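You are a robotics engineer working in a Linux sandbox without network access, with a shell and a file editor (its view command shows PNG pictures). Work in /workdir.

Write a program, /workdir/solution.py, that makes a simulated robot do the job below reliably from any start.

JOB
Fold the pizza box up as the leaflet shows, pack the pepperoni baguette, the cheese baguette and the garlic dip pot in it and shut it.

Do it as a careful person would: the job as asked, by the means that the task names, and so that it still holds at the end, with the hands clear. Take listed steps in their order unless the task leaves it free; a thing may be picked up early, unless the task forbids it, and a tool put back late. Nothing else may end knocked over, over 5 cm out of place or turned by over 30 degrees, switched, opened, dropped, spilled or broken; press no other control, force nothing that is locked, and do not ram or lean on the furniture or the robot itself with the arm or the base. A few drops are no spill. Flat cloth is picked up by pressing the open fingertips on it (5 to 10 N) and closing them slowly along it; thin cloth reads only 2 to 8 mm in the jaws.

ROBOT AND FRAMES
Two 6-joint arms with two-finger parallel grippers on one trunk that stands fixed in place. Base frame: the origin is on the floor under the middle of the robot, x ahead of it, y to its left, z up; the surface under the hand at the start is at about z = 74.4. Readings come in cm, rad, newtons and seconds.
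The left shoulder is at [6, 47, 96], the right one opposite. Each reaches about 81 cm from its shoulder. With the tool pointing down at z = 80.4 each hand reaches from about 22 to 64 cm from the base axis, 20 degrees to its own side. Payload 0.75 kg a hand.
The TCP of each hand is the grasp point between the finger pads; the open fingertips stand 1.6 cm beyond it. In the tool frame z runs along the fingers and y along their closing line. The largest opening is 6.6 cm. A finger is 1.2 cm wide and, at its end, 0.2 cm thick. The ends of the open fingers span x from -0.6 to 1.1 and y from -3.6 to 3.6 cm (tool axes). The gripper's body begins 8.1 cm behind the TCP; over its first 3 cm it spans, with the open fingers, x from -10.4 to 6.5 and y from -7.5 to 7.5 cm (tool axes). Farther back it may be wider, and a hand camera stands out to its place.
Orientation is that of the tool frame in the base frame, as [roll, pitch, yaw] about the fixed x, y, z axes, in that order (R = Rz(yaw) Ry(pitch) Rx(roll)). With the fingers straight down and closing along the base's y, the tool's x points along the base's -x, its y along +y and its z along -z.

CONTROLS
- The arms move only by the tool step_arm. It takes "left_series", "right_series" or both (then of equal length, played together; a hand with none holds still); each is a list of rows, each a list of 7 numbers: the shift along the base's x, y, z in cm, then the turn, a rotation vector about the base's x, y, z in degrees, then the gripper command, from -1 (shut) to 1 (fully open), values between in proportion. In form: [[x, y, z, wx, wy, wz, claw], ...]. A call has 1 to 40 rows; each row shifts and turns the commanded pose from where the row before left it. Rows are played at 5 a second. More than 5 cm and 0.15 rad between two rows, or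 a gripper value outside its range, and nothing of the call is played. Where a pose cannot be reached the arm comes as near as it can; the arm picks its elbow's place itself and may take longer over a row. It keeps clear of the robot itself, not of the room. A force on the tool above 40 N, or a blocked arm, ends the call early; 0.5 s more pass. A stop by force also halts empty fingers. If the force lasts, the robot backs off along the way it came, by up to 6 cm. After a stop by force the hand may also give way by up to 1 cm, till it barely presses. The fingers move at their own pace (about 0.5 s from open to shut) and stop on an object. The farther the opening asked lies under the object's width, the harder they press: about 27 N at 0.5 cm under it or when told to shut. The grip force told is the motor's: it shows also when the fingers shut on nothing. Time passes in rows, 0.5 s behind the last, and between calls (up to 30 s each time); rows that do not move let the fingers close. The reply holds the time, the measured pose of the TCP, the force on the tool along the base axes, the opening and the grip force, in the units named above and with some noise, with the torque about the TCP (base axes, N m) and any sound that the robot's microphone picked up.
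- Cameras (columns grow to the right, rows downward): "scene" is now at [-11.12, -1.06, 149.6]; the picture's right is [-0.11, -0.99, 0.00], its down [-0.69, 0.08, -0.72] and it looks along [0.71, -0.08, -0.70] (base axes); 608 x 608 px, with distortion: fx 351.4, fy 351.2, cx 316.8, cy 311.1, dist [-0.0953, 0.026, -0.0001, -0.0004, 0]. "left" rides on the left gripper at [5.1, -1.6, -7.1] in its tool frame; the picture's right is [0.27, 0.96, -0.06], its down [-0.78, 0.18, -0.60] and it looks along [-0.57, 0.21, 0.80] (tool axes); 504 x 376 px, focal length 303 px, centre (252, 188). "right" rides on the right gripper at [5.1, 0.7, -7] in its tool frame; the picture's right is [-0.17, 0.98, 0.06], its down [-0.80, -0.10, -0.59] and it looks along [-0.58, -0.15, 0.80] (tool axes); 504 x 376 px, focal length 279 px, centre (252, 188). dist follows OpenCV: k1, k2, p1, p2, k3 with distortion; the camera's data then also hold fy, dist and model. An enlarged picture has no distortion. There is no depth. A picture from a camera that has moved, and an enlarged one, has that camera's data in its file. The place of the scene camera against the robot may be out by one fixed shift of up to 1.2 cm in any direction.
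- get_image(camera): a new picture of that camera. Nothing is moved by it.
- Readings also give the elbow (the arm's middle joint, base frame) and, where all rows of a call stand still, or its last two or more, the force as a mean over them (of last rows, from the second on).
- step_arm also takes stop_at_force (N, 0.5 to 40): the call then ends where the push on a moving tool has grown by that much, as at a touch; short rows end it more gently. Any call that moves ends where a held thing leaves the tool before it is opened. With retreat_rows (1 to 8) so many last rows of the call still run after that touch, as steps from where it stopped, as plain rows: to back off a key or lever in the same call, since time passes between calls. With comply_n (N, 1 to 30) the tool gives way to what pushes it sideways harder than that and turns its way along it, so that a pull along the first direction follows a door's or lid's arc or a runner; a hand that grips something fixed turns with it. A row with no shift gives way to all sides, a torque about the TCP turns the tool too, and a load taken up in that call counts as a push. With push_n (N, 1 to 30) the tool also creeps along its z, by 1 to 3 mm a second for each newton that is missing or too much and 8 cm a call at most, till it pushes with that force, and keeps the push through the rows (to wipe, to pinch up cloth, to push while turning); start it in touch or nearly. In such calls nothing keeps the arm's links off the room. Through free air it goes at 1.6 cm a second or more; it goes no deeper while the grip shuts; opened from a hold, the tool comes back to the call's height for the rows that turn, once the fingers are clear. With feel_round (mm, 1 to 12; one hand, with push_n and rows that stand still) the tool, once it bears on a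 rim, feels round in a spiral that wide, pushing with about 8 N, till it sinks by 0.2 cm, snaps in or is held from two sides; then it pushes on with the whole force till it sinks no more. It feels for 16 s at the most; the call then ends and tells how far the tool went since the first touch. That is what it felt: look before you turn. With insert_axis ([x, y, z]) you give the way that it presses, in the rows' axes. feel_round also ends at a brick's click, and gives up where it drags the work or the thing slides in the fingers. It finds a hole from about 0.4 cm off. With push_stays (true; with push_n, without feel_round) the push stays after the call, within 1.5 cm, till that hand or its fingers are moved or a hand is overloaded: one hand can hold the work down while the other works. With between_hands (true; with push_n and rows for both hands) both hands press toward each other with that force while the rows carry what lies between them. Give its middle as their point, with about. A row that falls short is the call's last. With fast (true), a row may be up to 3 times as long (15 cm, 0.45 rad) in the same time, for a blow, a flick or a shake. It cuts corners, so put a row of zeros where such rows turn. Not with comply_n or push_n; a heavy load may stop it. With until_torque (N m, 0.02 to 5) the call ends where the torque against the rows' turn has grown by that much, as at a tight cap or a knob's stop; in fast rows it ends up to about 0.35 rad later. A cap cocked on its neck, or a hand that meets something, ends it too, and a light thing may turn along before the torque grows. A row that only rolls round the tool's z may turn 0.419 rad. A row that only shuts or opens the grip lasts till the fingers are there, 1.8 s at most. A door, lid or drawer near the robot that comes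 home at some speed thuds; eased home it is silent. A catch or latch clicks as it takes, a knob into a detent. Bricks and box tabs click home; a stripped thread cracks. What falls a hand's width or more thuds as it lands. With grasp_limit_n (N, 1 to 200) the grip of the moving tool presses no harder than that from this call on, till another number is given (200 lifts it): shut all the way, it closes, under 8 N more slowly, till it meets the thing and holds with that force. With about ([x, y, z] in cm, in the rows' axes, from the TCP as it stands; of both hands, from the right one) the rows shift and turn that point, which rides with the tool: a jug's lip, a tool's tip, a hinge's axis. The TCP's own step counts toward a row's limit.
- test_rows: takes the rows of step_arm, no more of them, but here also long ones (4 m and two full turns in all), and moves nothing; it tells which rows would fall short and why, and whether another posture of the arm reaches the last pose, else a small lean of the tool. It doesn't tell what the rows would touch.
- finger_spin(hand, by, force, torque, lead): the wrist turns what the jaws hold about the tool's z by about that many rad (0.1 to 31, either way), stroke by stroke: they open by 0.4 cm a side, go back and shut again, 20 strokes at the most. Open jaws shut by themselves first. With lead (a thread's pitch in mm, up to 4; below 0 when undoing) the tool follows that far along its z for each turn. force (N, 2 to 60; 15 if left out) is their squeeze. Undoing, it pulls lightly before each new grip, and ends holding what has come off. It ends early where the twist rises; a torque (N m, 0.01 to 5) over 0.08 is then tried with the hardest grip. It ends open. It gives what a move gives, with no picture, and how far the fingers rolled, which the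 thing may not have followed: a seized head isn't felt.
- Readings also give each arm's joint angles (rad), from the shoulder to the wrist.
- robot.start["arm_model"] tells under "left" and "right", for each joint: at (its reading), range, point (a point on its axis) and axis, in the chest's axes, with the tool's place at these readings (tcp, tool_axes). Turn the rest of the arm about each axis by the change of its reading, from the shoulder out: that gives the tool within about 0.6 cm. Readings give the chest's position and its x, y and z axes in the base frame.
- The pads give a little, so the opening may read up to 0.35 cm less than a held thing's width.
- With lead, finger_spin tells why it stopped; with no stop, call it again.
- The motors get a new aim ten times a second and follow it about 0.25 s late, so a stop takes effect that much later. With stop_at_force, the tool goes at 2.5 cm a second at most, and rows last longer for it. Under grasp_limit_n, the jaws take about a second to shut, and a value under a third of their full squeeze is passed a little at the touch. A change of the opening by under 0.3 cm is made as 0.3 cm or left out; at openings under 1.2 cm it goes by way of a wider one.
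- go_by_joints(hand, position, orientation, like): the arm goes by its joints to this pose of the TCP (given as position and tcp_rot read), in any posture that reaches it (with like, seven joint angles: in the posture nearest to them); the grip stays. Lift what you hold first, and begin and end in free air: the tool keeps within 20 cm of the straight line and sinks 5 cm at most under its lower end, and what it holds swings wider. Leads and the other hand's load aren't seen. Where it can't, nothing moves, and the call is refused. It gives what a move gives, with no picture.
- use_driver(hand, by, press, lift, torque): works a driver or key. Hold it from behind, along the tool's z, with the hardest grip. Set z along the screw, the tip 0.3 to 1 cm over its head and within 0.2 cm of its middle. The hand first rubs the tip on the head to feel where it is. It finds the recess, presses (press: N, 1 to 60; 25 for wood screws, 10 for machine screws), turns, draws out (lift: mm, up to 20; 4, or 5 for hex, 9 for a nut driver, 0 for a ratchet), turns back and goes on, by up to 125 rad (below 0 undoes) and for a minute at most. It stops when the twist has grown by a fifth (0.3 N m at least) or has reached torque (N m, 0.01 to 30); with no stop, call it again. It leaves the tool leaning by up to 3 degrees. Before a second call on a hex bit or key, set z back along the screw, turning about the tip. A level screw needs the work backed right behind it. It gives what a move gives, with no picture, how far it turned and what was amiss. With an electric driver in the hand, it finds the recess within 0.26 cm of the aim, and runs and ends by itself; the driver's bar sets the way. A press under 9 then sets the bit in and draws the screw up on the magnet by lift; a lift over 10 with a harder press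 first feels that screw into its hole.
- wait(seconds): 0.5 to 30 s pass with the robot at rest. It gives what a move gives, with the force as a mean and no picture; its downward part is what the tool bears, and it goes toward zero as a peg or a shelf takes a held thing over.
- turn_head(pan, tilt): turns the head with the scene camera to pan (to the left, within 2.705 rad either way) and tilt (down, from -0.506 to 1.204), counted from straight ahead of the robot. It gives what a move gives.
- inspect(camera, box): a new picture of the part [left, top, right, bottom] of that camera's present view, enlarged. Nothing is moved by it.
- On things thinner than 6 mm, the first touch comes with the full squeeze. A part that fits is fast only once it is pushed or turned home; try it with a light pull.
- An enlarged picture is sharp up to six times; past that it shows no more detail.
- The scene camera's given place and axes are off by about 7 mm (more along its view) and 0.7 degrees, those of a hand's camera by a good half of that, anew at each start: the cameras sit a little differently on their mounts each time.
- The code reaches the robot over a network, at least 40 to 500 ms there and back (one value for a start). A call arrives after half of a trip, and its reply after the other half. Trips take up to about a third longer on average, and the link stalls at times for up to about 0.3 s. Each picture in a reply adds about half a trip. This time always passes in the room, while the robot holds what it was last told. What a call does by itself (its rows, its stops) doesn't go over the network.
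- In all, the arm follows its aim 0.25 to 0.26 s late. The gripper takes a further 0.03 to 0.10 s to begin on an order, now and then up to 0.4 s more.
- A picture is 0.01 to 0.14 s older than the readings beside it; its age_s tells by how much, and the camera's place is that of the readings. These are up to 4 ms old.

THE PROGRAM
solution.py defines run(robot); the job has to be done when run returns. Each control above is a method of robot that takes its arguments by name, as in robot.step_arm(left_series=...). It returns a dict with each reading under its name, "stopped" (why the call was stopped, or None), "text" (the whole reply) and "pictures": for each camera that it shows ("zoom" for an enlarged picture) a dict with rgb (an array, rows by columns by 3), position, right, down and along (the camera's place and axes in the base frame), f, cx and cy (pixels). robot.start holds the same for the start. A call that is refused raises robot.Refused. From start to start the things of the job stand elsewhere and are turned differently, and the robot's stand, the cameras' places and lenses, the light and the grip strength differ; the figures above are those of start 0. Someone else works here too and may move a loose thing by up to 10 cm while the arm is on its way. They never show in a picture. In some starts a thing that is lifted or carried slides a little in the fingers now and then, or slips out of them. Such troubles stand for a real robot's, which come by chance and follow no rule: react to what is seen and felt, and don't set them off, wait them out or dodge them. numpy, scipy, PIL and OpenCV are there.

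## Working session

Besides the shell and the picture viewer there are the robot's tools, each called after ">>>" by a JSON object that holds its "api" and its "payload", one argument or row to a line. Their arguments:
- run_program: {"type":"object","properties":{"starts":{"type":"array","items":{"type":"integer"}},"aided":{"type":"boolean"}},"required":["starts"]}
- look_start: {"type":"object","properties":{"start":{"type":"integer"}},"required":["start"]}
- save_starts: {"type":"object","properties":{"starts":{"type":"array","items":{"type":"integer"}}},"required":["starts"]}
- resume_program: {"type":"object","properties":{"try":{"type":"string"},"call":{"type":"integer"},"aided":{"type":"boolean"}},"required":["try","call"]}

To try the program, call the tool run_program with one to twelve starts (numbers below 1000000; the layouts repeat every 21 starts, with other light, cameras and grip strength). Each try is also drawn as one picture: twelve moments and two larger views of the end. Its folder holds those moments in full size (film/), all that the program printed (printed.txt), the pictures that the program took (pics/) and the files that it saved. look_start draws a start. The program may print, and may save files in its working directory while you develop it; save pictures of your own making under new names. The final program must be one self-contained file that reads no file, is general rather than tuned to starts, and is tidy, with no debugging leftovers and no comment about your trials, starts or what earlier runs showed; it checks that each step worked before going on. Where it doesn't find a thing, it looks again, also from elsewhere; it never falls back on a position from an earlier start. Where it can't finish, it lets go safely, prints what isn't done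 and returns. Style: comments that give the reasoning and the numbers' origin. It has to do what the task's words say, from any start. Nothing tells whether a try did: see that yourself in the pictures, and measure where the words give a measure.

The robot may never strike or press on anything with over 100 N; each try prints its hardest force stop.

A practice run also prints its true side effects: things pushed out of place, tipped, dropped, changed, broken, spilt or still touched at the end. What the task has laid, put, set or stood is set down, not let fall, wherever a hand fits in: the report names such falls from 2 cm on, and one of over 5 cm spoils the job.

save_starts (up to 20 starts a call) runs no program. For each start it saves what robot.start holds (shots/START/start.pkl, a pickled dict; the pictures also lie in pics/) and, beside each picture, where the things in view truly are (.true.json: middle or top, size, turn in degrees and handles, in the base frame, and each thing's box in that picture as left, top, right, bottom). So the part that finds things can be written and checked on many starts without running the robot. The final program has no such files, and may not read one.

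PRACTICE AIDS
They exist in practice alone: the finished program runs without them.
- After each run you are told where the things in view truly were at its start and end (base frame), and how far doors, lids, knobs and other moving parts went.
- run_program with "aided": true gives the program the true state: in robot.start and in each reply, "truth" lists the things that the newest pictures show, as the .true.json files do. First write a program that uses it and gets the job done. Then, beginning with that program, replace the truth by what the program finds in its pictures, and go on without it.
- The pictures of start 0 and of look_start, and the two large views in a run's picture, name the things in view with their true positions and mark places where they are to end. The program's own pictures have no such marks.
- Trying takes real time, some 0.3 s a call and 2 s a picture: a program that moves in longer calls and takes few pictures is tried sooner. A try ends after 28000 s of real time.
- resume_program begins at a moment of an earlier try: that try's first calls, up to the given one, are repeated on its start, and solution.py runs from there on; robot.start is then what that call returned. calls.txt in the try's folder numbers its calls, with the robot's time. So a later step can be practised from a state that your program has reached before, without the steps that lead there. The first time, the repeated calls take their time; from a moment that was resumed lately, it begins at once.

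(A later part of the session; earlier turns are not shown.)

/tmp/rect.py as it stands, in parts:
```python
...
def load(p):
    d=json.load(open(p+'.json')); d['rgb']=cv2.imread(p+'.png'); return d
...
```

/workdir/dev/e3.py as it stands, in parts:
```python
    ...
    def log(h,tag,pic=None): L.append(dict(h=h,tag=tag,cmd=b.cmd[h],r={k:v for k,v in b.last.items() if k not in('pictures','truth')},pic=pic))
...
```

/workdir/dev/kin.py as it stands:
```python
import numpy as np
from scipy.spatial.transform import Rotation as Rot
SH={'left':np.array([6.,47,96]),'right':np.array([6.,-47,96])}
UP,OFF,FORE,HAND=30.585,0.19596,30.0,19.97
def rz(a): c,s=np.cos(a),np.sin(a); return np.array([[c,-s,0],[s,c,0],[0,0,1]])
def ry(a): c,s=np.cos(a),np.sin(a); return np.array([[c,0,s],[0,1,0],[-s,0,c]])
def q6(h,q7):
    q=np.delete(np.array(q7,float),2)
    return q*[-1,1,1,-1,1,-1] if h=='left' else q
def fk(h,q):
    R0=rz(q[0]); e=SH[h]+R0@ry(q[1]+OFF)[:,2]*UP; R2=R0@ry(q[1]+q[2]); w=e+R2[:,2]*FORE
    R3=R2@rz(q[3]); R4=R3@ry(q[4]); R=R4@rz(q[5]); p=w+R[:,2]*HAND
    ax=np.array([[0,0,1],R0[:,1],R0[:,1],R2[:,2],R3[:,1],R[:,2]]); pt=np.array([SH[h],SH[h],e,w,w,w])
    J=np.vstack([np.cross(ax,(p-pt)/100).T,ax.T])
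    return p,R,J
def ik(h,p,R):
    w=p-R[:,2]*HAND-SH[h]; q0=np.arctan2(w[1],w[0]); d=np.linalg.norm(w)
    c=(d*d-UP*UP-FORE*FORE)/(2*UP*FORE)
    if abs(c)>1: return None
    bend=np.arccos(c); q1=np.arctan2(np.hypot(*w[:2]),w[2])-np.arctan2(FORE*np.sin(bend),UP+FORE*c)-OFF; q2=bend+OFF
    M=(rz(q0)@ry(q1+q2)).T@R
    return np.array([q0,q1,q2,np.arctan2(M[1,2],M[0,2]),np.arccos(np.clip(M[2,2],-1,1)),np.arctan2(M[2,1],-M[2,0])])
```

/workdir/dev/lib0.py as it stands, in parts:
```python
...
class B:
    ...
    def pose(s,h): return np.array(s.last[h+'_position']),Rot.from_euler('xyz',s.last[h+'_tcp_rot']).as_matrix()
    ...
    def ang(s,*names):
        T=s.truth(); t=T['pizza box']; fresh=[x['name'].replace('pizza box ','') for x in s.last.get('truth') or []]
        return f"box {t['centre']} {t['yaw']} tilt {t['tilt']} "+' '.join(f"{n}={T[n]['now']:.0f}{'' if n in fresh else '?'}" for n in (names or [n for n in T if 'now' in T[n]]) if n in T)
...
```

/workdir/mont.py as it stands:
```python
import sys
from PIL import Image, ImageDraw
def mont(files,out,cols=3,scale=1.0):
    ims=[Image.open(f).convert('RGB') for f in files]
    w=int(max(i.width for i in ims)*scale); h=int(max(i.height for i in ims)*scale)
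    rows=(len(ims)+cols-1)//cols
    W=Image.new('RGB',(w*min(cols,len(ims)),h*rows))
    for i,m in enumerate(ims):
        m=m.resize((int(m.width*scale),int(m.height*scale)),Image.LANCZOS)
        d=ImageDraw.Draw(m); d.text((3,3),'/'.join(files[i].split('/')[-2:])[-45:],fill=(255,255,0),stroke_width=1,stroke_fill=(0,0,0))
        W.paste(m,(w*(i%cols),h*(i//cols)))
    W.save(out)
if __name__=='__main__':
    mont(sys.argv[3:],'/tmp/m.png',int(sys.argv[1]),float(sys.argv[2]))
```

```bash
cd /workdir; cat > /tmp/id2.py <<'E'
import sys; sys.path.insert(0,'dev')
from kin import *; import pickle
np.set_printoptions(precision=2,suppress=True,linewidth=200)
L,_=pickle.load(open(f'runs/005_start0/log.pkl','rb'))
keys=set()
for i,l in enumerate(L):
    h=l['h']; r=l['r']
    new=set(r)-keys
    if new and i>0: print({k:r[k] for k in new})
    keys|=set(r)
    if l['tag']=='scene' or not(i<22 or 50<i<60 or 80<i<90): continue
    Rm=Rot.from_euler('xyz',r[h+'_tcp_rot']).as_matrix()
    q=ik(h,np.array(r[h+'_position']),Rm); p,R,J=fk(h,q); qc=ik(h,*l['cmd'])
    F=np.array(r[h+'_contact_force'])
    print(i,h[0],l['tag'][:3],p-l['cmd'][0],((qc-q)*1e3).round(0) if qc is not None else None,F,(-J[:3].T@F).round(1)[:5],r[h+'_ft_torque'])
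E
python3 /tmp/id2.py
```

```text
2 r pos [-0.31 -0.37 -0.11] [ -2.   7. -15.   7.  -1.  -2.] [-6.2 -7.2  1.4] [ 0.2 -0.  -2.8  0.1 -1.9] [-0.14, 0.26, 0.0]
3 r jit [-0.03 -0.31 -0.16] [  4.   3. -11.   2.   4.  -3.] [-7.2 -8.1 -0.3] [ 0.2 -0.7 -3.6  0.  -2.2] [0.3, -0.17, -0.09]
4 r jit [-0.08 -0.02 -0.62] [ -7. -18.   5.  13.  -7.  -2.] [ 7.7  8.3 -0.6] [-0.1  0.4  3.5 -0.   2.3] [-0.29, 0.19, 0.08]
5 r jit [ 0.07 -0.17 -0.92] [  4. -21.  -2.   0.   4.   1.] [ 9.   9.3 -1.4] [-0.   0.1  3.8  0.   2.6] [-0.11, 0.22, 0.0]
6 r jit [ 0.01 -0.1  -0.74] [  1. -19.   2.   3.  -3.  -1.] [ 7.9  9.5 -1.4] [-0.4 -0.1  3.5 -0.   2.4] [-0.1, 0.28, -0.02]
7 r pos [-0.14 -0.23 -0.07] [  6.   2.  -5. -10.  -5.  11.] [-6.8 -7.  -0.6] [-0.  -0.8 -3.4  0.  -1.9] [0.18, -0.21, 0.02]
8 r jit [-0.09 -0.31 -0.12] [  6.   4. -11.  -4.   2.  10.] [-8.7 -6.5 -1.3] [-0.7 -1.1 -3.9 -0.1 -2.1] [0.1, -0.21, 0.02]
9 r jit [-0.25 -0.42 -0.57] [ 11.  -8.  -8. -19.  -8.  21.] [-2.6 -3.  -3.4] [ 0.1 -1.6 -2.2 -0.  -0.8] [-0.12, 0.22, -0.01]
10 r jit [-0.03 -0.09 -0.69] [  3. -20.   4.  -5.  -5.   6.] [ 8.5  9.3 -3.8] [-0.5 -0.7  3.2 -0.2  2.5] [-0.27, 0.1, 0.01]
11 r jit [-0.16 -0.27 -1.04] [  4. -22.  -6.  -3.   1.   7.] [ 2.6  2.1 -6.6] [ 0.1 -2.5 -0.6  0.1  0.7] [0.11, -0.27, 0.01]
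12 r pos [ 0.11 -0.35 -0.01] [  1.  -3.   3.  16. -14.  -2.] [-7.3 -7.9 -0.8] [ 0.1 -1.  -3.8  0.  -2.1] [0.19, -0.21, 0.04]
13 r jit [-0.08 -0.18 -0.06] [-3. -1. -2. 10. -6. -5.] [-7.3 -7.8 -1.4] [ 0.2 -1.1 -3.8  0.1 -2.1] [0.18, -0.23, -0.01]
14 r jit [ 0.06 -0.07 -0.6 ] [ -0. -28.  20.   4. -26.   1.] [ 8.3  9.4 -1.1] [-0.3  0.2  3.8  0.   2.5] [-0.11, 0.22, -0.03]
15 r jit [ 0.12 -0.32  0.02] [ -0.  -1.   2.  16. -10.  -8.] [-6.9 -8.6 -0.9] [ 0.5 -0.8 -3.7  0.1 -2.2] [0.12, -0.24, 0.06]
16 r jit [ 0.27 -0.18 -0.56] [ -0. -29.  23.  18. -28.  -3.] [ 8.7  9.2 -1.2] [0.1 0.  3.7 0.  2.5] [-0.24, 0.09, 0.07]
17 r pos [-0.23 -0.16 -0.29] [ -2.   5. -19.   5.  11.  -9.] [-11.8  -8.   -1.5] [-0.1 -1.7 -4.4 -0.  -2.8] [0.26, -0.2, -0.03]
18 r jit [ 0.1  -0.23 -1.34] [  4. -30.   6.   1.  -2.   5.] [15.6 10.2 -1.4] [0.1 0.5 4.9 0.1 3.7] [-0.12, 0.24, -0.07]
19 r jit [-0.1  -0.18 -0.19] [-0. -0. -6.  5. -1. -4.] [-12.3  -8.1  -0.8] [ 0.1 -1.2 -4.2  0.1 -2.9] [0.06, -0.29, 0.01]
20 r jit [ 0.07 -0.23 -1.34] [  5. -32.  10.  -2.  -9.   3.] [13.7  9.7 -1.7] [-0.4  0.3  4.4 -0.1  3.3] [-0.07, 0.2, -0.02]
21 r jit [ 0.05 -0.35 -0.11] [ 4. -1. -2.  6. -4.  1.] [-11.5  -7.3  -0.5] [-0.2 -1.1 -4.1 -0.  -2.7] [0.03, -0.27, 0.02]
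51 r jit [-0.24 -0.39  0.12] [  1.  11. -16.   7.  -0.  -5.] [-7.2 -5.9  4.6] [-0.2  0.4 -2.6 -0.  -1.9] [-0.24, 0.19, 0.04]
52 r pre [ 0.26 -0.23  0.21] [ 7.  5. -0.  1. -3.  1.] [0.9 0.4 3.4] [0.2 1.7 1.1 0.1 0.2] [-0.16, 0.24, -0.03]
53 r pre [ 0.26 -0.24  0.27] [ 7.  6. -1.  1. -4.  1.] [0.8 0.4 4.3] [0.1 2.1 1.3 0.  0.2] [-0.18, 0.21, -0.03]
54 r pre [ 0.25 -0.24  0.3 ] [ 7.  8. -3.  3. -2. -1.] [1.4 0.9 3.9] [0.2 2.1 1.5 0.1 0.3] [-0.14, 0.23, -0.01]
55 r pre [ 0.15 -0.29  0.2 ] [ 6.  6. -4.  2. -4. -0.] [-0.5 -1.4  4.4] [ 0.3  1.7  0.4  0.1 -0.3] [-0.18, 0.27, -0.04]
56 r pre [ 0.22 -0.27  0.33] [ 7.  9. -3.  2. -5. -0.] [-0.4 -1.3  6.7] [ 0.3  2.8  1.   0.1 -0.2] [-0.15, 0.24, -0.08]
57 r pre [ 0.24 -0.25  0.72] [  7.  17.  -2.   3. -13.  -0.] [-4.2 -4.3 15.2] [ 0.1  5.7  1.   0.  -1.2] [-0.19, 0.33, 0.0]
58 r pre [ 0.31 -0.17  1.11] [  6.  26.  -3.   3. -15.  -0.] [-4.3 -5.3 21. ] [ 0.3  8.2  2.   0.1 -1.3] [-0.18, 0.4, 0.03]
59 r pre [-0.12 -0.27 -0.12] [ 2.  1. -7.  2. -2. -5.] [-7.3 -7.   3.8] [ 0.3  0.1 -2.4  0.1 -2. ] [-0.16, 0.23, -0.02]
{"left joints allow a turn about the tool's z of": [3.84, -2.269]}
81 l pos [-0.28  0.07  0.27] [ -2.  12. -12.  11.  -1.  -3.] [-14.3   9.4  -1.6] [ 0.2 -1.8 -5.1  0.1 -3.4] [-0.15, -0.29, 0.03]
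82 l jit [-0.16  0.07 -0.58] [ -6. -11.  -1.  18.  -2. -15.] [ 14.1 -11.5  -1.5] [0.5 0.7 5.2 0.1 3.6] [0.11, 0.31, 0.01]
83 l jit [-0.37  0.04  0.27] [  1.  17. -20.   7.   7.  -2.] [-10.7   8.2  -0.5] [-0.2 -1.3 -4.2 -0.2 -2.7] [0.0, -0.22, 0.0]
84 l jit [-0.17  0.03 -0.55] [ -3. -11.  -0.  12.  -3.  -8.] [ 14.9 -10.1  -1.9] [-0.3  0.6  5.2 -0.2  3.6] [0.18, 0.34, 0.04]
85 l jit [-0.25  0.3  -0.47] [ -8.  -1. -14.  17.   3.  -7.] [-3.8  3.4 -4.6] [-0.2 -2.6 -2.8 -0.  -1. ] [-0.28, -0.14, 0.04]
86 l pos [-0.3  -0.03  0.33] [ -5.  -5.  20.  23. -38.  -8.] [-13.5   8.7  -0.9] [ 0.3 -1.4 -4.6  0.1 -3.2] [-0.1, -0.38, -0.02]
87 l jit [-0.1   0.05 -0.8 ] [ -6. -39.  38.  16. -48.  -9.] [ 17.2 -10.5  -0.4] [-0.3  1.   5.4  0.1  4. ] [0.28, 0.25, -0.04]
88 l jit [-0.03  0.05 -0.6 ] [-10. -38.  44.  25. -57. -21.] [ 16.1 -10.4  -1.1] [-0.4  0.3  5.  -0.   3.8] [0.09, 0.33, 0.01]
89 l jit [-0.25 -0.03  0.26] [ -3. -12.  27.  16. -41.  -1.] [-13.9   9.2  -2.8] [ 0.3 -1.8 -4.7 -0.  -3.3] [-0.02, -0.28, 0.0]
{'left hand out of reach, approached as far as the arm can': 'row 2 (row 2: the arm is stretched; short by 1.7 cm and 0.087 rad)'}
```

```bash
cd /workdir; cat > /tmp/id.py <<'E'
import sys; sys.path.insert(0,'dev')
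from kin import *; import pickle
import cv2
np.set_printoptions(precision=2,suppress=True,linewidth=200)
img=np.full((1200,1800,3),255,'u1'); row=0
for s in (0,9):
  L,_=pickle.load(open(f'runs/005_start{s}/log.pkl','rb'))
  for h in ('right','left'):
    D=[];T=[];tags=[];Q=[]
    for l in L:
        if l['h']!=h or l['tag']=='scene': continue
        r=l['r']
        if 'out of reach' in r['text']: break
        Rm=Rot.from_euler('xyz',r[h+'_tcp_rot']).as_matrix()
        q=ik(h,np.array(r[h+'_position']),Rm);p,R,J=fk(h,q)
        Jw=J[:3,:3]+np.cross(J[3:,:3].T,-R[:,2]*HAND/100).T
        qc=ik(h,*l['cmd'])
        D.append(qc-q); T.append(-np.r_[Jw.T@r[h+'_contact_force'],J[3:,3:].T@r[h+'_ft_torque']]); tags.append(l['tag']); Q.append(q)
    D=np.array(D);T=np.array(T)
    for j in range(6):
        o=np.array([150+300*j,150+300*row]); cv2.line(img,o-[140,0],o+[140,0],0);cv2.line(img,o-[0,140],o+[0,140],0)
        for i in range(len(D)):
            c=cv2.applyColorMap(np.uint8([[i*3]]),cv2.COLORMAP_JET)[0,0].tolist()
            cv2.circle(img,(o+[D[i,j]*3000,-T[i,j]*[100,30,30,300,300,1000][j]]).astype(int),3,c,1 if tags[i]=='press' else -1)
    row+=1
cv2.imwrite('/tmp/m.png',img)
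E
python3 /tmp/id.py
```

```text
(no output)
```

View /tmp/m.png

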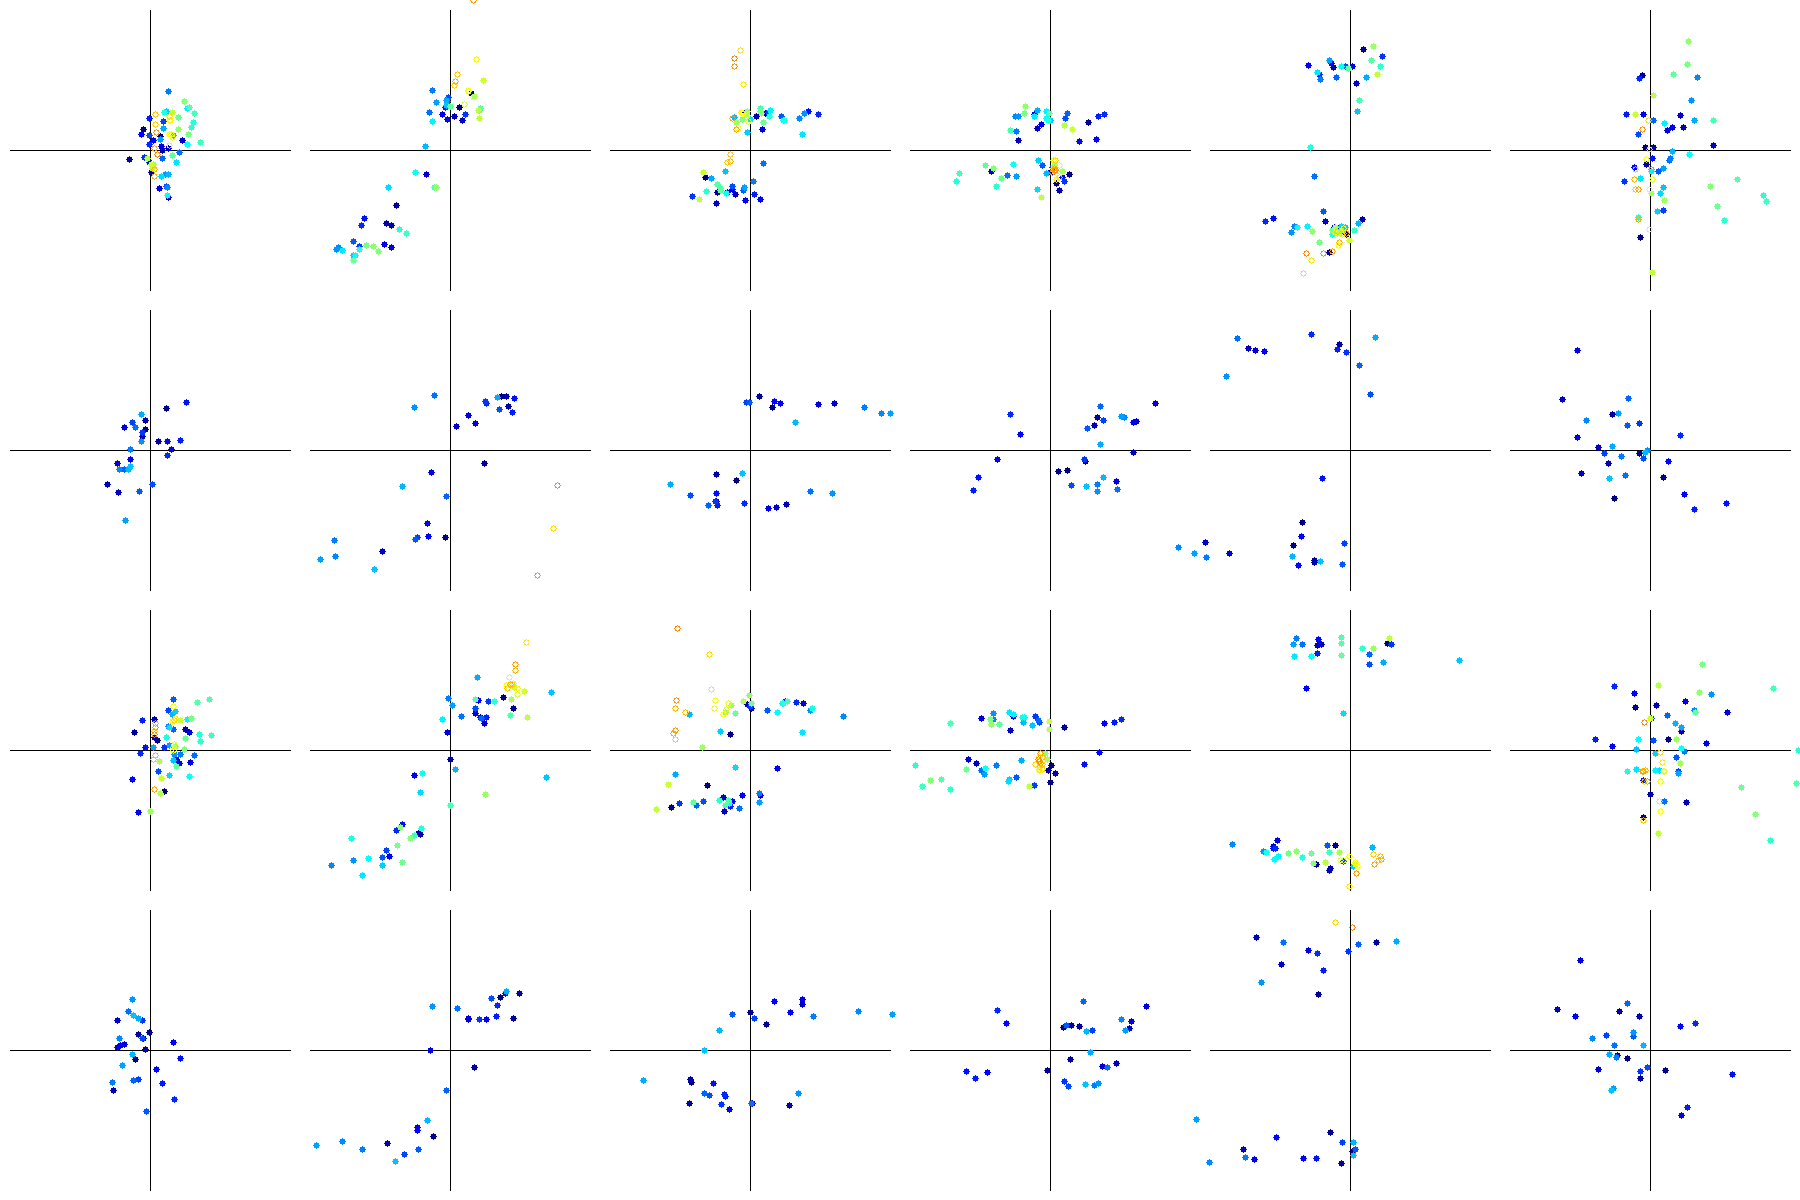

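```bash
cd /workdir; cat > /tmp/id.py <<'E'
import sys; sys.path.insert(0,'dev')
from kin import *; import pickle
np.set_printoptions(precision=2,suppress=True,linewidth=200)
for s in (0,9,2):
  L,_=pickle.load(open(f'runs/005_start{s}/log.pkl','rb'))
  for h in ('right','left'):
    A=[];Y=[];T=[];G=[]
    for l in L:
        if l['h']!=h or l['tag']=='scene': continue
        r=l['r']
        if 'out of reach' in r['text']: break
        Rm=Rot.from_euler('xyz',r[h+'_tcp_rot']).as_matrix()
        q=ik(h,np.array(r[h+'_position']),Rm);p,R,J=fk(h,q)
        Jw=J[:3,:3]+np.cross(J[3:,:3].T,-R[:,2]*HAND/100).T
        t=-np.r_[Jw.T@r[h+'_contact_force'],J[3:,3:].T@r[h+'_ft_torque']]
        A.append(np.c_[(J[:3]*t)[:,:5]*100,np.eye(3)]); Y.append(l['cmd'][0]-p)
        if l['tag']!='press': T.append(t); G.append(np.hypot(*(p-R[:,2]*HAND-SH[h])[:2]))
    A=np.vstack(A);Y=np.concatenate(Y); k=np.linalg.lstsq(A,Y,rcond=None)[0]; T=np.array(T);G=np.array(G)
    print(s,h,'K',1/k[:5],'off',k[5:],'res',(A@k-Y).reshape(-1,3).std(0),'raw',Y.reshape(-1,3).std(0))
    print('    +',np.array([np.percentile(T[T[:,j]>0,j],60) for j in range(6)]),'-',np.array([np.percentile(T[T[:,j]<0,j],40) for j in range(6)]))
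    m=T[:,1]<-2; print('    sh- vs r',np.polyfit(G[m]-45,T[m,1],1), np.polyfit(G[T[:,1]>0.8]-45,T[T[:,1]>0.8,1],1))
E
python3 /tmp/id.py; python3 mont.py 4 0.9 $(ls runs/005_start9/pics/*right.png | sed -n '2,13p')
```

```text
0 right K [  209.48   286.29 -5079.02   127.57 15283.01] off [0.02 0.29 0.43] res [0.17 0.14 0.27] raw [0.15 0.13 0.63]
    + [0.26 1.43 1.18 0.11 0.28 0.04] - [-0.22 -3.2  -1.41 -0.09 -0.27 -0.04]
    sh- vs r [-0.05 -3.06] [0.01 1.42]
0 left K [310.08 167.63 208.13 147.71  85.67] off [ 0.17 -0.04 -0.22] res [0.1  0.08 0.23] raw [0.11 0.14 0.56]
    + [0.22 1.61 1.56 0.11 0.34 0.03] - [-0.29 -2.98 -1.72 -0.11 -0.36 -0.03]
    sh- vs r [-0.05 -3.11] [0.01 1.5 ]
9 right K [ 292.94  253.95  834.94 -157.36  383.68] off [0.11 0.31 0.07] res [0.17 0.15 0.27] raw [0.17 0.15 0.63]
    + [0.22 1.62 1.51 0.1  0.35 0.04] - [-0.25 -2.96 -1.75 -0.08 -0.35 -0.04]
    sh- vs r [-0.07 -3.19] [0.02 1.46]
9 left K [282.28 170.78 196.73  33.71  74.38] off [ 0.11 -0.15 -0.12] res [0.09 0.1  0.21] raw [0.13 0.14 0.53]
    + [0.18 1.48 1.25 0.09 0.35 0.03] - [-0.31 -3.12 -1.55 -0.09 -0.35 -0.02]
    sh- vs r [-0.02 -3.02] [0.01 1.41]
2 right K [ 446.46  292.1  1618.3   124.53  156.1 ] off [0.02 0.35 0.37] res [0.15 0.15 0.24] raw [0.14 0.14 0.63]
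    + [0.23 1.43 1.34 0.09 0.31 0.03] - [-0.21 -2.91 -1.7  -0.11 -0.31 -0.04]
    sh- vs r [-0.09 -3.  ] [0.02 1.37]
2 left K [288.56 180.86 216.84  39.48  71.04] off [ 0.19 -0.27 -0.24] res [0.09 0.06 0.26] raw [0.12 0.12 0.56]
    + [0.21 1.75 1.15 0.09 0.3  0.03] - [-0.23 -2.98 -1.52 -0.09 -0.3  -0.04]
    sh- vs r [ 0.   -2.96] [0.03 1.58]
```

View /tmp/m.png

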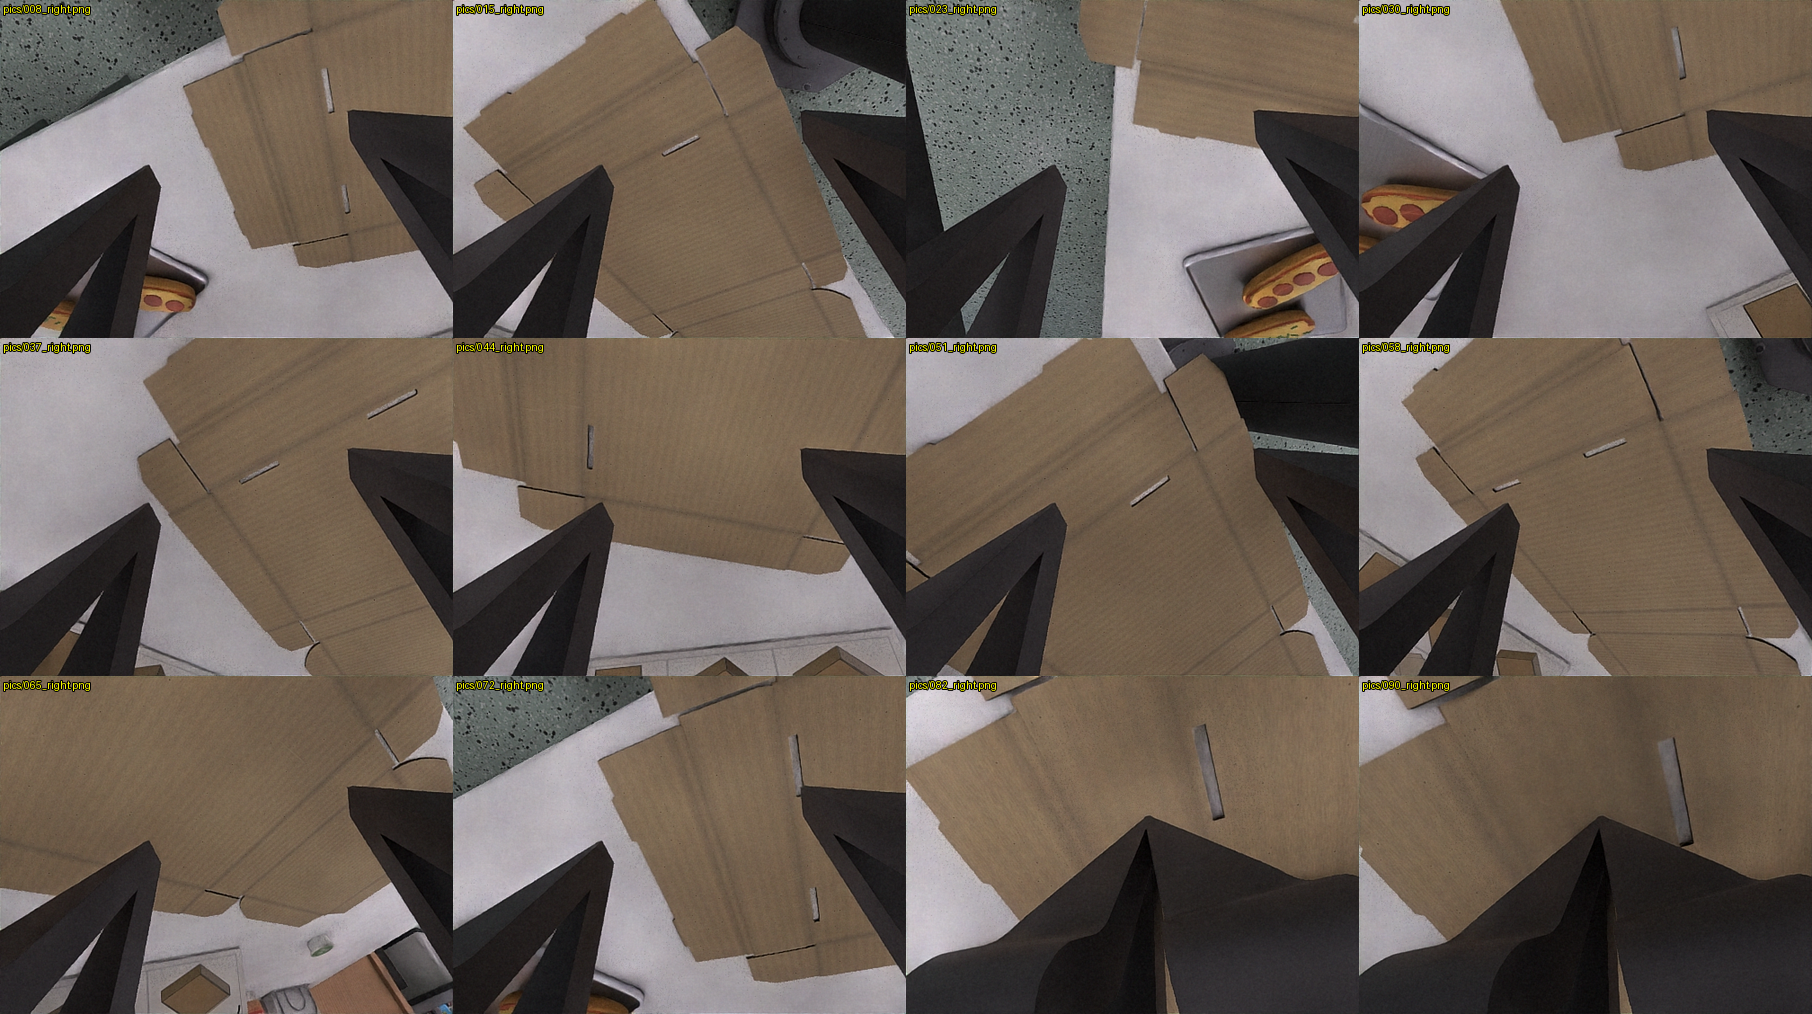

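```bash
cd /workdir
cat > dev/vis0.py <<'E'
import numpy as np, cv2
from scipy.spatial.transform import Rotation as Rot
from scipy.optimize import least_squares
def mirror(p): return [(-x,y) for x,y in reversed(p)]
def sym(p): return p+mirror(p)
PANELS={
 'base':(None,None,None,sym([(10.17,-10.66),(10.17,10.65)])),
 'front':('base',(0,-10.66),(-1,0),sym([(10.25,-15.46),(10.25,-10.66)])),
 'top':('front',(0,-15.46),(-1,0),sym([(9.9,-16.15),(9.9,-15.46)])),
 'inner':('top',(0,-16.15),(-1,0),sym([(3.75,-20.65),(4.0,-20.95),(7.15,-20.95),(7.4,-20.65),(9.6,-20.65),(9.9,-16.15)])),
 'back':('base',(0,10.65),(1,0),sym([(10.25,10.65),(10.25,15.44)])),
 'lid':('back',(0,15.44),(1,0),sym([(9.85,15.44),(9.85,35.74)])),
 'flap':('lid',(0,35.74),(1,0),sym([(9.3,35.74),(8.1,39.75)])),
}
for s,n in((1,'R'),(-1,'L')):
    m=(lambda p:p) if s>0 else mirror
    PANELS['side'+n]=('base',(s*10.17,0),(0,-s),m([(10.17,-10.33),(14.97,-10.33),(14.97,10.32),(10.17,10.32)]))
    PANELS['fear'+n]=('side'+n,(0,-10.33),(-1,0),m([(10.45,-16.2),(13.75,-16.2),(14.8,-14.25),(14.8,-10.33),(10.45,-10.33)]))
    PANELS['bear'+n]=('side'+n,(0,10.32),(1,0),m([(10.45,10.32),(14.8,10.32),(14.8,13.8),(13.75,15.75),(10.45,15.75)]))
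    PANELS['wing'+n]=('lid',(s*9.7,0),(0,-s),m([(9.7,15.95),(10.6,16.15),(11.5,16.75),(12.5,18.0),(13.7,20.4),(13.7,33.5),(9.7,35.1)]))
def frames(ang):
    F={'base':(np.eye(3),np.array([0,0,0.15]))}
    for n,(par,pv,ax,_) in PANELS.items():
        if par is None: continue
        R=Rot.from_rotvec(np.radians(ang.get(n,0))*np.array([*ax,0.])).as_matrix(); p=np.array([*pv,0.]); R0,t0=F[par]
        F[n]=(R0@R,t0+R0@(p-R@p))
    return F
def samples(step=0.5):
    out=[]
    for k,(n,(_,_,_,poly)) in enumerate(PANELS.items()):
        P=np.array(poly)
        for a,b in zip(P,np.roll(P,-1,0)):
            L=np.linalg.norm(b-a); m=int(L/step); d=(b-a)/L
            for t in (np.arange(m)+.5)/max(m,1): out.append([k,*(a+t*(b-a)),*d])
    return np.array(out)
S=samples()
def camR(c): return np.array([c['right'],c['down'],c['along']]).T
def proj(c,P,R=None,t=None):
    q=(P-(c['position'] if t is None else t))@(camR(c) if R is None else R); x=q[...,:2]/np.maximum(q[...,2:],0.1)
    if 'dist' in c:
        r2=(x*x).sum(-1,keepdims=True); x=x*(1+c['dist'][0]*r2+c['dist'][1]*r2*r2)
    return x*[c['f'],c.get('fy',c['f'])]+[c['cx']-.5,c['cy']-.5]
def fit_flat(c,Rb,pb,prior=(1.0,0.08),dbg=None):
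    rgb=cv2.GaussianBlur(c['rgb'].astype('f4'),(0,0),0.8); lum=rgb.mean(2)
    ch=(rgb[...,0]-rgb[...,2])/(rgb.sum(2)+20)
    card=np.median(ch[(ch>0.09)&(lum>60)]); cl=np.median(lum[(ch>0.09)&(lum>60)])
    dark=cv2.dilate(cv2.morphologyEx((lum<0.55*cl).astype('u1'),cv2.MORPH_OPEN,np.ones((7,7))),np.ones((5,5)))
    P=np.c_[S[:,1:3],np.zeros(len(S))]; N=np.c_[S[:,4],-S[:,3],np.zeros(len(S))]
    polys=[np.array(v[3],'f4') for v in PANELS.values()]
    free=np.array([all(cv2.pointPolygonTest(p,tuple((a+0.6*n)[:2]),False)<0 for p in polys) for a,n in zip(P,N)])
    P=P[free]@Rb.T+pb; N=N[free]@Rb.T; D=np.cross([0,0,1],N)
    P[:,2]+=0.3*(((c['position']-P)*N).sum(1)<0)
    R0=camR(c); t0=np.array(c['position']); x=np.zeros(6); piv=t0+R0[:,2]*10
    def cam(x): Q=Rot.from_rotvec(x[3:]).as_matrix(); return Q@R0,piv+Q@(t0-piv)+x[:3]
    for rad in (30,20,12,6,4,3):
        u=proj(c,P,*cam(x)); d=proj(c,P+0.05*D,*cam(x))-u; n=np.c_[d[:,1],-d[:,0]]; n/=np.linalg.norm(n,axis=1,keepdims=True)
        n*=np.sign(((proj(c,P+0.05*N,*cam(x))-u)*n).sum(1))[:,None]
        k=np.arange(-rad-3,rad+3.1,.5); G=(u[:,None]+k[None,:,None]*n[:,None]).astype('f4')
        def get(im,v): return cv2.remap(im.astype('f4'),G[...,0],G[...,1],cv2.INTER_LINEAR,borderValue=v)
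        C=get(ch,0)/card; Lm=get(lum,0)/cl; bad=get(dark,1)>0.01
        sc=(C[:,:-12]-C[:,12:])*(~(bad[:,:-12]|bad[:,12:]))
        g=np.clip(Lm[:,7:-5]-Lm[:,5:-7],0,None)+0.3*np.clip(C[:,5:-7]-C[:,7:-5],0,None)
        g=g*(sc>0.35); i=g.argmax(1); ok=g.max(1)>0.04
        off=k[6:-6][i]; tgt=u+off[:,None]*n
        def res(x): return np.r_[((proj(c,P[ok],*cam(x))-tgt[ok])*n[ok]).sum(1),x[:3]/prior[0],x[3:]/prior[1]]
        x=least_squares(res,x,loss='cauchy',f_scale=max(1,rad/5)).x
    r=res(x)[:-6]
    if dbg is not None:
        im=c['rgb'][...,::-1].copy()
        for p in proj(c,P): cv2.circle(im,tuple(np.clip(p,-9,999).round().astype(int)),0,(255,0,0),1)
        for p,o in zip(proj(c,P,*cam(x)),ok): cv2.circle(im,tuple(np.clip(p,-9,999).round().astype(int)),1,(0,255,0) if o else (0,0,255),-1)
        dbg.append(im)
    return cam(x),ok.sum(),np.median(np.abs(r)),(S[free][ok],r/np.abs(((proj(c,P+0.05*N,*cam(x))-proj(c,P,*cam(x)))*n).sum(1)[ok]/0.05))
E
cat > /tmp/cal.py <<'E'
import sys; sys.path.insert(0,'dev')
from kin import *; from vis0 import *; import pickle,json
np.set_printoptions(precision=2,suppress=True,linewidth=200)
NM={'left back ear':(-12.63,10.32),'left side':(-10.17,0),'back wall':(0,10.65),'left lid wing':(-9.7,25.62),'inner wall':(0,-16.15),'wall top':(0,-15.46),'front wall':(0,-10.66),'lid':(0,15.44),'left front ear':(-12.63,-10.33),'right back ear':(12.63,10.32),'right lid wing':(9.7,25.62),'right side':(10.17,0),'lid flap':(0,35.74),'right front ear':(12.63,-10.33)}
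def truepose(T):
    A=np.array([NM[t['name'][10:]] for t in T if 'pivot' in t])@[1,1j]; Bp=np.array([t['pivot'] for t in T if 'pivot' in t]); Bc=Bp[:,:2]@[1,1j]
    a=np.angle(((Bc-Bc.mean())*np.conj(A-A.mean())).sum()); c=Bc.mean()-A.mean()*np.exp(1j*a)
    b=[t for t in T if t['name']=='pizza box'][0]
    return rz(a),np.array([c.real,c.imag,(b['foot_top_z'][0]+b['centre'][2]-.15)/2])
if __name__=='__main__':
  dbg=[];out=[]
  for s in (0,9,2):
    L,T=pickle.load(open(f'runs/005_start{s}/log.pkl','rb')); Rb,pb=truepose(T)
    for l in L:
        if l['pic'] is None or l['tag']=='press': continue
        c=l['pic'];h=l['h']; (R,t),n,e,rs=fit_flat(c,Rb,pb,dbg=dbg); out.append(rs)
        Q=R@camR(c).T; p=np.array(l['r'][h+'_position']) if l['tag']!='scene' else pb; pt=t+Q@(p-c['position'])
        Rm=Rot.from_euler('xyz',l['r'][h+'_tcp_rot']).as_matrix(); w=Rot.from_matrix(Q).as_rotvec(degrees=True); A=rz(q6(h,l['r'][h+'_joint angles'])[0]).T
        print(s,h[0],l['tag'][0],n,round(e,2),'arm',A@(pt-p),(A@w).round(1),'tool',Rm.T@(pt-p),(Rm.T@w).round(1))
  ims=[d for d in dbg if d.shape[0]==376][20:40]
  cv2.imwrite('/tmp/m.png',np.vstack([np.hstack(ims[i:i+4]) for i in range(0,16,4)]))
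  pickle.dump(out,open('/tmp/res.pkl','wb'))
E
python3 /tmp/cal.py
```

```text
0 l s 345 0.03 arm [ 0.51  0.1  -1.21] [ 0.3  0.2 -0.3] tool [-0.53  0.06  1.2 ] [-0.3  0.2  0.3]
0 l s 345 0.03 arm [ 0.5   0.12 -1.26] [ 0.3  0.1 -0.2] tool [-0.52  0.08  1.25] [-0.3  0.1  0.2]
0 r p 93 0.07 arm [0.43 0.85 0.28] [ 2.5 -3.  -5.9] tool [ 0.31  0.9  -0.29] [-3.9 -0.2  5.9]
0 r p 209 0.04 arm [-0.08  0.72  0.29] [ 2.9 -2.2 -5.8] tool [-0.34  0.64 -0.28] [-1.2 -3.5  5.8]
0 r p 78 0.03 arm [0.5  0.58 0.37] [ 2.1 -2.9 -6.1] tool [ 0.69  0.32 -0.38] [-2.1  2.9  6.1]
0 r p 72 0.08 arm [0.48 0.7  0.18] [ 2.6 -2.4 -5.8] tool [ 0.01  0.84 -0.18] [-3.5 -0.5  5.8]
0 r p 162 0.46 arm [-10.87  -0.    13.99] [ -5.7   1.7 -10.4] tool [  7.62   8.03 -13.84] [ 2.8  5.1 10.5]
0 r p 78 0.1 arm [ 0.07  0.21 -0.02] [ 3.8 -3.4 -4.3] tool [-0.    0.22  0.02] [-4.7 -2.2  4.2]
0 r p 124 0.06 arm [-0.08  0.58  0.21] [ 1.4 -1.1 -6. ] tool [-0.34  0.52 -0.05] [-0.6 -3.8  4.9]
0 r p 207 0.05 arm [-0.11  0.96  0.15] [ 4.  -3.5 -5. ] tool [-0.26  0.84 -0.42] [-2.1 -2.9  6.3]
0 r p 137 0.03 arm [0.01 0.22 0.69] [ 3.7 -1.1 -6.1] tool [-0.31  0.35 -0.56] [-0.9 -3.4  6.3]
0 r p 82 0.05 arm [0.33 0.81 0.26] [ 2.2 -3.1 -5.9] tool [ 0.32  0.82 -0.26] [-3.7 -0.7  5.9]
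0 l p 117 0.08 arm [-0.37  0.2  -0.23] [-0.1  1.  -1.3] tool [0.12 0.4  0.23] [-0.7  0.8  1.3]
0 l p 164 0.05 arm [ 0.24  0.34 -0.62] [ 0.3  0.2 -1.7] tool [-0.02  0.45  0.6 ] [-0.2  0.4  1.6]
0 l p 62 0.09 arm [-0.36 -0.52 -0.75] [ 0.8  1.6 -1.4] tool [0.41 0.48 0.75] [-1.3 -1.2  1.4]
0 l p 78 0.04 arm [-0.2  -0.03 -0.19] [ 0.7  1.9 -0.9] tool [0.18 0.09 0.19] [-1.6  1.2  0.9]
0 l p 158 0.04 arm [ 0.31  0.35 -0.42] [ 0.5  0.7 -1.4] tool [0.04 0.48 0.41] [0.2 0.9 1.3]
0 l p 82 0.13 arm [ 0.    0.54 -0.17] [-0.4  1.6 -1.2] tool [-0.17  0.52  0.16] [-0.1  1.6  1.2]
0 l p 129 0.03 arm [ 0.11  0.2  -0.6 ] [ 0.   0.2 -1.8] tool [0.07 0.44 0.46] [0.1 0.9 1.6]
0 l p 239 0.03 arm [ 0.3   0.61 -0.26] [ 0.6  0.8 -1.4] tool [0.02 0.59 0.43] [-0.1  0.5  1.6]
0 l p 135 0.06 arm [ 0.19  0.06 -0.66] [ 0.6 -0.1 -1.8] tool [0.12 0.29 0.62] [0.2 0.6 1.8]
0 l p 104 0.1 arm [-0.49  0.18 -0.52] [ 0.1  0.6 -1.6] tool [0.27 0.49 0.49] [-0.4  0.4  1.6]
9 l s 343 0.03 arm [-0.87  1.61  0.67] [ 0.8 -0.3  0.9] tool [ 0.69  1.69 -0.67] [-0.8 -0.4 -0.9]
9 l s 345 0.05 arm [-0.86  1.63  0.63] [ 0.9 -0.3  0.8] tool [ 0.69  1.71 -0.63] [-0.8 -0.4 -0.9]
9 r p 92 0.04 arm [-0.35 -0.52  0.2 ] [ 0.3  0.5 -0.9] tool [-0.12 -0.62 -0.2 ] [0.1 0.6 0.9]
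9 r p 190 0.03 arm [ 0.3  -0.51 -0.07] [-0.1 -0.1 -0.7] tool [ 0.03 -0.59  0.06] [ 0.2 -0.1  0.7]
9 r p 44 0.16 arm [-0.53  0.05  0.09] [ 0.5  0.5 -0.9] tool [-0.1  -0.52 -0.09] [0.6 0.3 0.9]
9 r p 53 0.03 arm [-0.2  -0.42  0.17] [-0.1  0.7 -0.9] tool [-0.07 -0.46 -0.17] [0.5 0.5 0.9]
9 r p 106 0.05 arm [ 0.37 -0.28 -0.15] [-0.4 -0.5 -0.8] tool [-0.06 -0.47  0.14] [ 0.6 -0.   0.8]
9 r p 74 0.03 arm [ 0.06 -0.71 -0.07] [-0.1  0.5 -1. ] tool [-0.27 -0.66  0.06] [0.2 0.4 1. ]
9 r p 107 0.43 arm [ 0.5  -0.36 -0.12] [-0.3  0.5 -0.5] tool [-0.11 -0.61 -0.12] [-0.2  0.3  0.7]
9 r p 148 0.02 arm [ 0.21 -0.57  0.06] [-0.1 -0.3 -0.9] tool [ 0.02 -0.59  0.13] [0.2 0.1 0.9]
9 r p 132 0.04 arm [ 0.01 -0.84 -0.12] [ 0.3  0.1 -0.7] tool [ 0.22 -0.81 -0.15] [-0.1 -0.1  0.7]
9 r p 89 0.02 arm [-0.45 -0.44  0.04] [-0.   0.2 -0.7] tool [ 0.02 -0.62 -0.04] [0.1 0.1 0.7]
9 l p 105 0.05 arm [ 0.33 -1.28  0.09] [ 0.5 -1.5 -1.9] tool [ 0.68 -1.13 -0.09] [ 0.7 -1.4  1.9]
9 l p 157 0.08 arm [-0.24 -0.8  -0.16] [ 1.2 -2.  -1.9] tool [-0.25 -0.79  0.19] [-2.2 -0.8  1.9]
9 l p 92 0.04 arm [ 0.9  -1.08 -0.07] [ 0.6 -1.7 -2. ] tool [ 1.29 -0.57  0.03] [ 1.8 -0.2  2. ]
9 l p 81 0.08 arm [ 0.33 -1.15  0.02] [ 0.5 -0.9 -1.7] tool [ 0.38 -1.13 -0.01] [ 0.1 -1.1  1.7]
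9 l p 126 0.05 arm [-0.25 -0.54 -0.13] [ 1.  -1.9 -1.8] tool [-0.21 -0.55  0.14] [-2.1 -0.5  1.9]
9 l p 75 0.03 arm [ 0.77 -1.09  0.1 ] [ 0.3  0.2 -0.9] tool [-0.41 -1.27 -0.08] [-0.4  0.1  0.9]
9 l p 109 0.46 arm [-0.44 -0.48 -0.16] [ 0.9 -2.5 -1.6] tool [-0.06 -0.53  0.41] [-2.5 -0.2  1.8]
9 l p 171 0.13 arm [-0.06 -1.07 -0.2 ] [ 1.2 -1.2 -2.4] tool [-0.41 -1.01 -0.04] [-1.5 -1.2  2.2]
9 l p 110 0.18 arm [-0.61 -0.12 -0.21] [ 1.8 -2.2 -1.3] tool [ 0.59 -0.29  0.04] [-1.6 -0.9  2.5]
9 l p 70 0.06 arm [ 0.07 -1.27  0.18] [ 0.4 -1.7 -2.2] tool [ 0.79 -1.   -0.17] [ 1.  -1.5  2.2]
2 l s 339 0.04 arm [ 1.17 -1.07 -0.44] [-0.3 -0.4  0. ] tool [-1.08 -1.17  0.43] [ 0.3 -0.4 -0. ]
2 l s 343 0.05 arm [ 1.25 -1.09 -0.55] [-0.1 -0.6  0.2] tool [-1.15 -1.2   0.54] [ 0.1 -0.6 -0.2]
2 r p 103 0.1 arm [ 0.23 -0.35 -0.02] [-1.3  1.  -0.2] tool [-0.41 -0.07  0.03] [ 1.6 -0.2  0.2]
2 r p 187 0.07 arm [ 0.06 -0.35 -0.11] [-1.3  0.5 -0. ] tool [ 0.15 -0.32  0.1 ] [0.8 1.1 0. ]
2 r p 87 0.02 arm [-0.06 -0.4   0.14] [-0.7  0.5 -0.3] tool [-0.4   0.05 -0.13] [ 0.3 -0.9  0.3]
2 r p 67 0.07 arm [ 0.08 -0.41 -0.05] [-1.1  0.4 -0.1] tool [-0.3  -0.29  0.05] [ 1.2 -0.3  0.1]
2 r p 142 0.05 arm [ 0.36 -0.22 -0.35] [-1.1  0.4 -0.1] tool [-0.09 -0.42  0.35] [0.5 1.  0.1]
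2 r p 74 0.06 arm [ 0.16 -0.57 -0.3 ] [-1.3  0.4 -0.3] tool [-0.33 -0.49  0.3 ] [1.4 0.  0.3]
2 r p 155 0.03 arm [-0.03 -0.3  -0.2 ] [-1.6  0.6 -0. ] tool [ 0.22 -0.25  0.13] [0.7 1.4 0.6]
2 r p 188 0.04 arm [ 0.02 -0.38  0.04] [-1.   0.2  0.1] tool [ 0.12 -0.36  0.07] [ 0.8  0.5 -0.3]
2 r p 100 0.08 arm [ 0.08 -0.41 -0.35] [-0.6  0.8  0.6] tool [ 0.14 -0.48  0.21] [ 0.2  1.  -0.4]
2 r p 74 0.08 arm [-0.12 -0.32 -0.12] [-1.3  0.3  0.6] tool [-0.13 -0.31  0.12] [ 1.2 -0.6 -0.5]
2 l p 86 0.04 arm [ 0.39 -0.81  0.41] [ 0.8 -1.9  0.3] tool [ 0.31 -0.85 -0.4 ] [ 0.8 -1.9 -0.3]
2 l p 144 0.4 arm [ 0.64 -0.52  0.06] [ 0.9 -2.4  0. ] tool [-0.82 -0.07 -0.07] [-2.1 -1.5 -0. ]
2 l p 52 0.15 arm [ 0.59 -0.89  0.63] [-0.1 -1.8  0.7] tool [ 1.01 -0.31 -0.65] [ 1.7  0.6 -0.8]
2 l p 56 0.04 arm [ 0.39 -0.38  0.19] [ 0.2 -1.2  0.4] tool [-0.11 -0.54 -0.18] [ 0.5 -1.1 -0.4]
2 l p 107 0.07 arm [ 0.62 -0.59  0.31] [ 1.  -1.3  0.6] tool [-0.86  0.02 -0.31] [-1.6 -0.2 -0.6]
2 l p 87 0.04 arm [ 0.62 -0.81  0.22] [ 0.9 -1.6  1. ] tool [-0.35 -0.96 -0.2 ] [-0.4 -1.8 -1. ]
2 l p 101 0.1 arm [ 0.18 -0.54 -0.46] [ 1.8 -2.2  0.7] tool [-0.53 -0.02  0.51] [-2.9 -0.4 -0.7]
2 l p 230 0.09 arm [ 0.83 -1.2   0.33] [ 0.3 -2.6 -0.7] tool [-1.29 -0.63 -0.41] [-1.4 -2.4  0.2]
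2 l p 134 0.39 arm [ 0.12 -0.65 -0.08] [ 1.7 -1.8  0.9] tool [-0.24 -0.51  0.34] [-2.3 -1.2  0.4]
2 l p 80 0.06 arm [ 0.33 -0.93  0.41] [ 0.5 -1.8  0.1] tool [ 0.36 -0.94 -0.37] [ 0.8 -1.7 -0. ]
```

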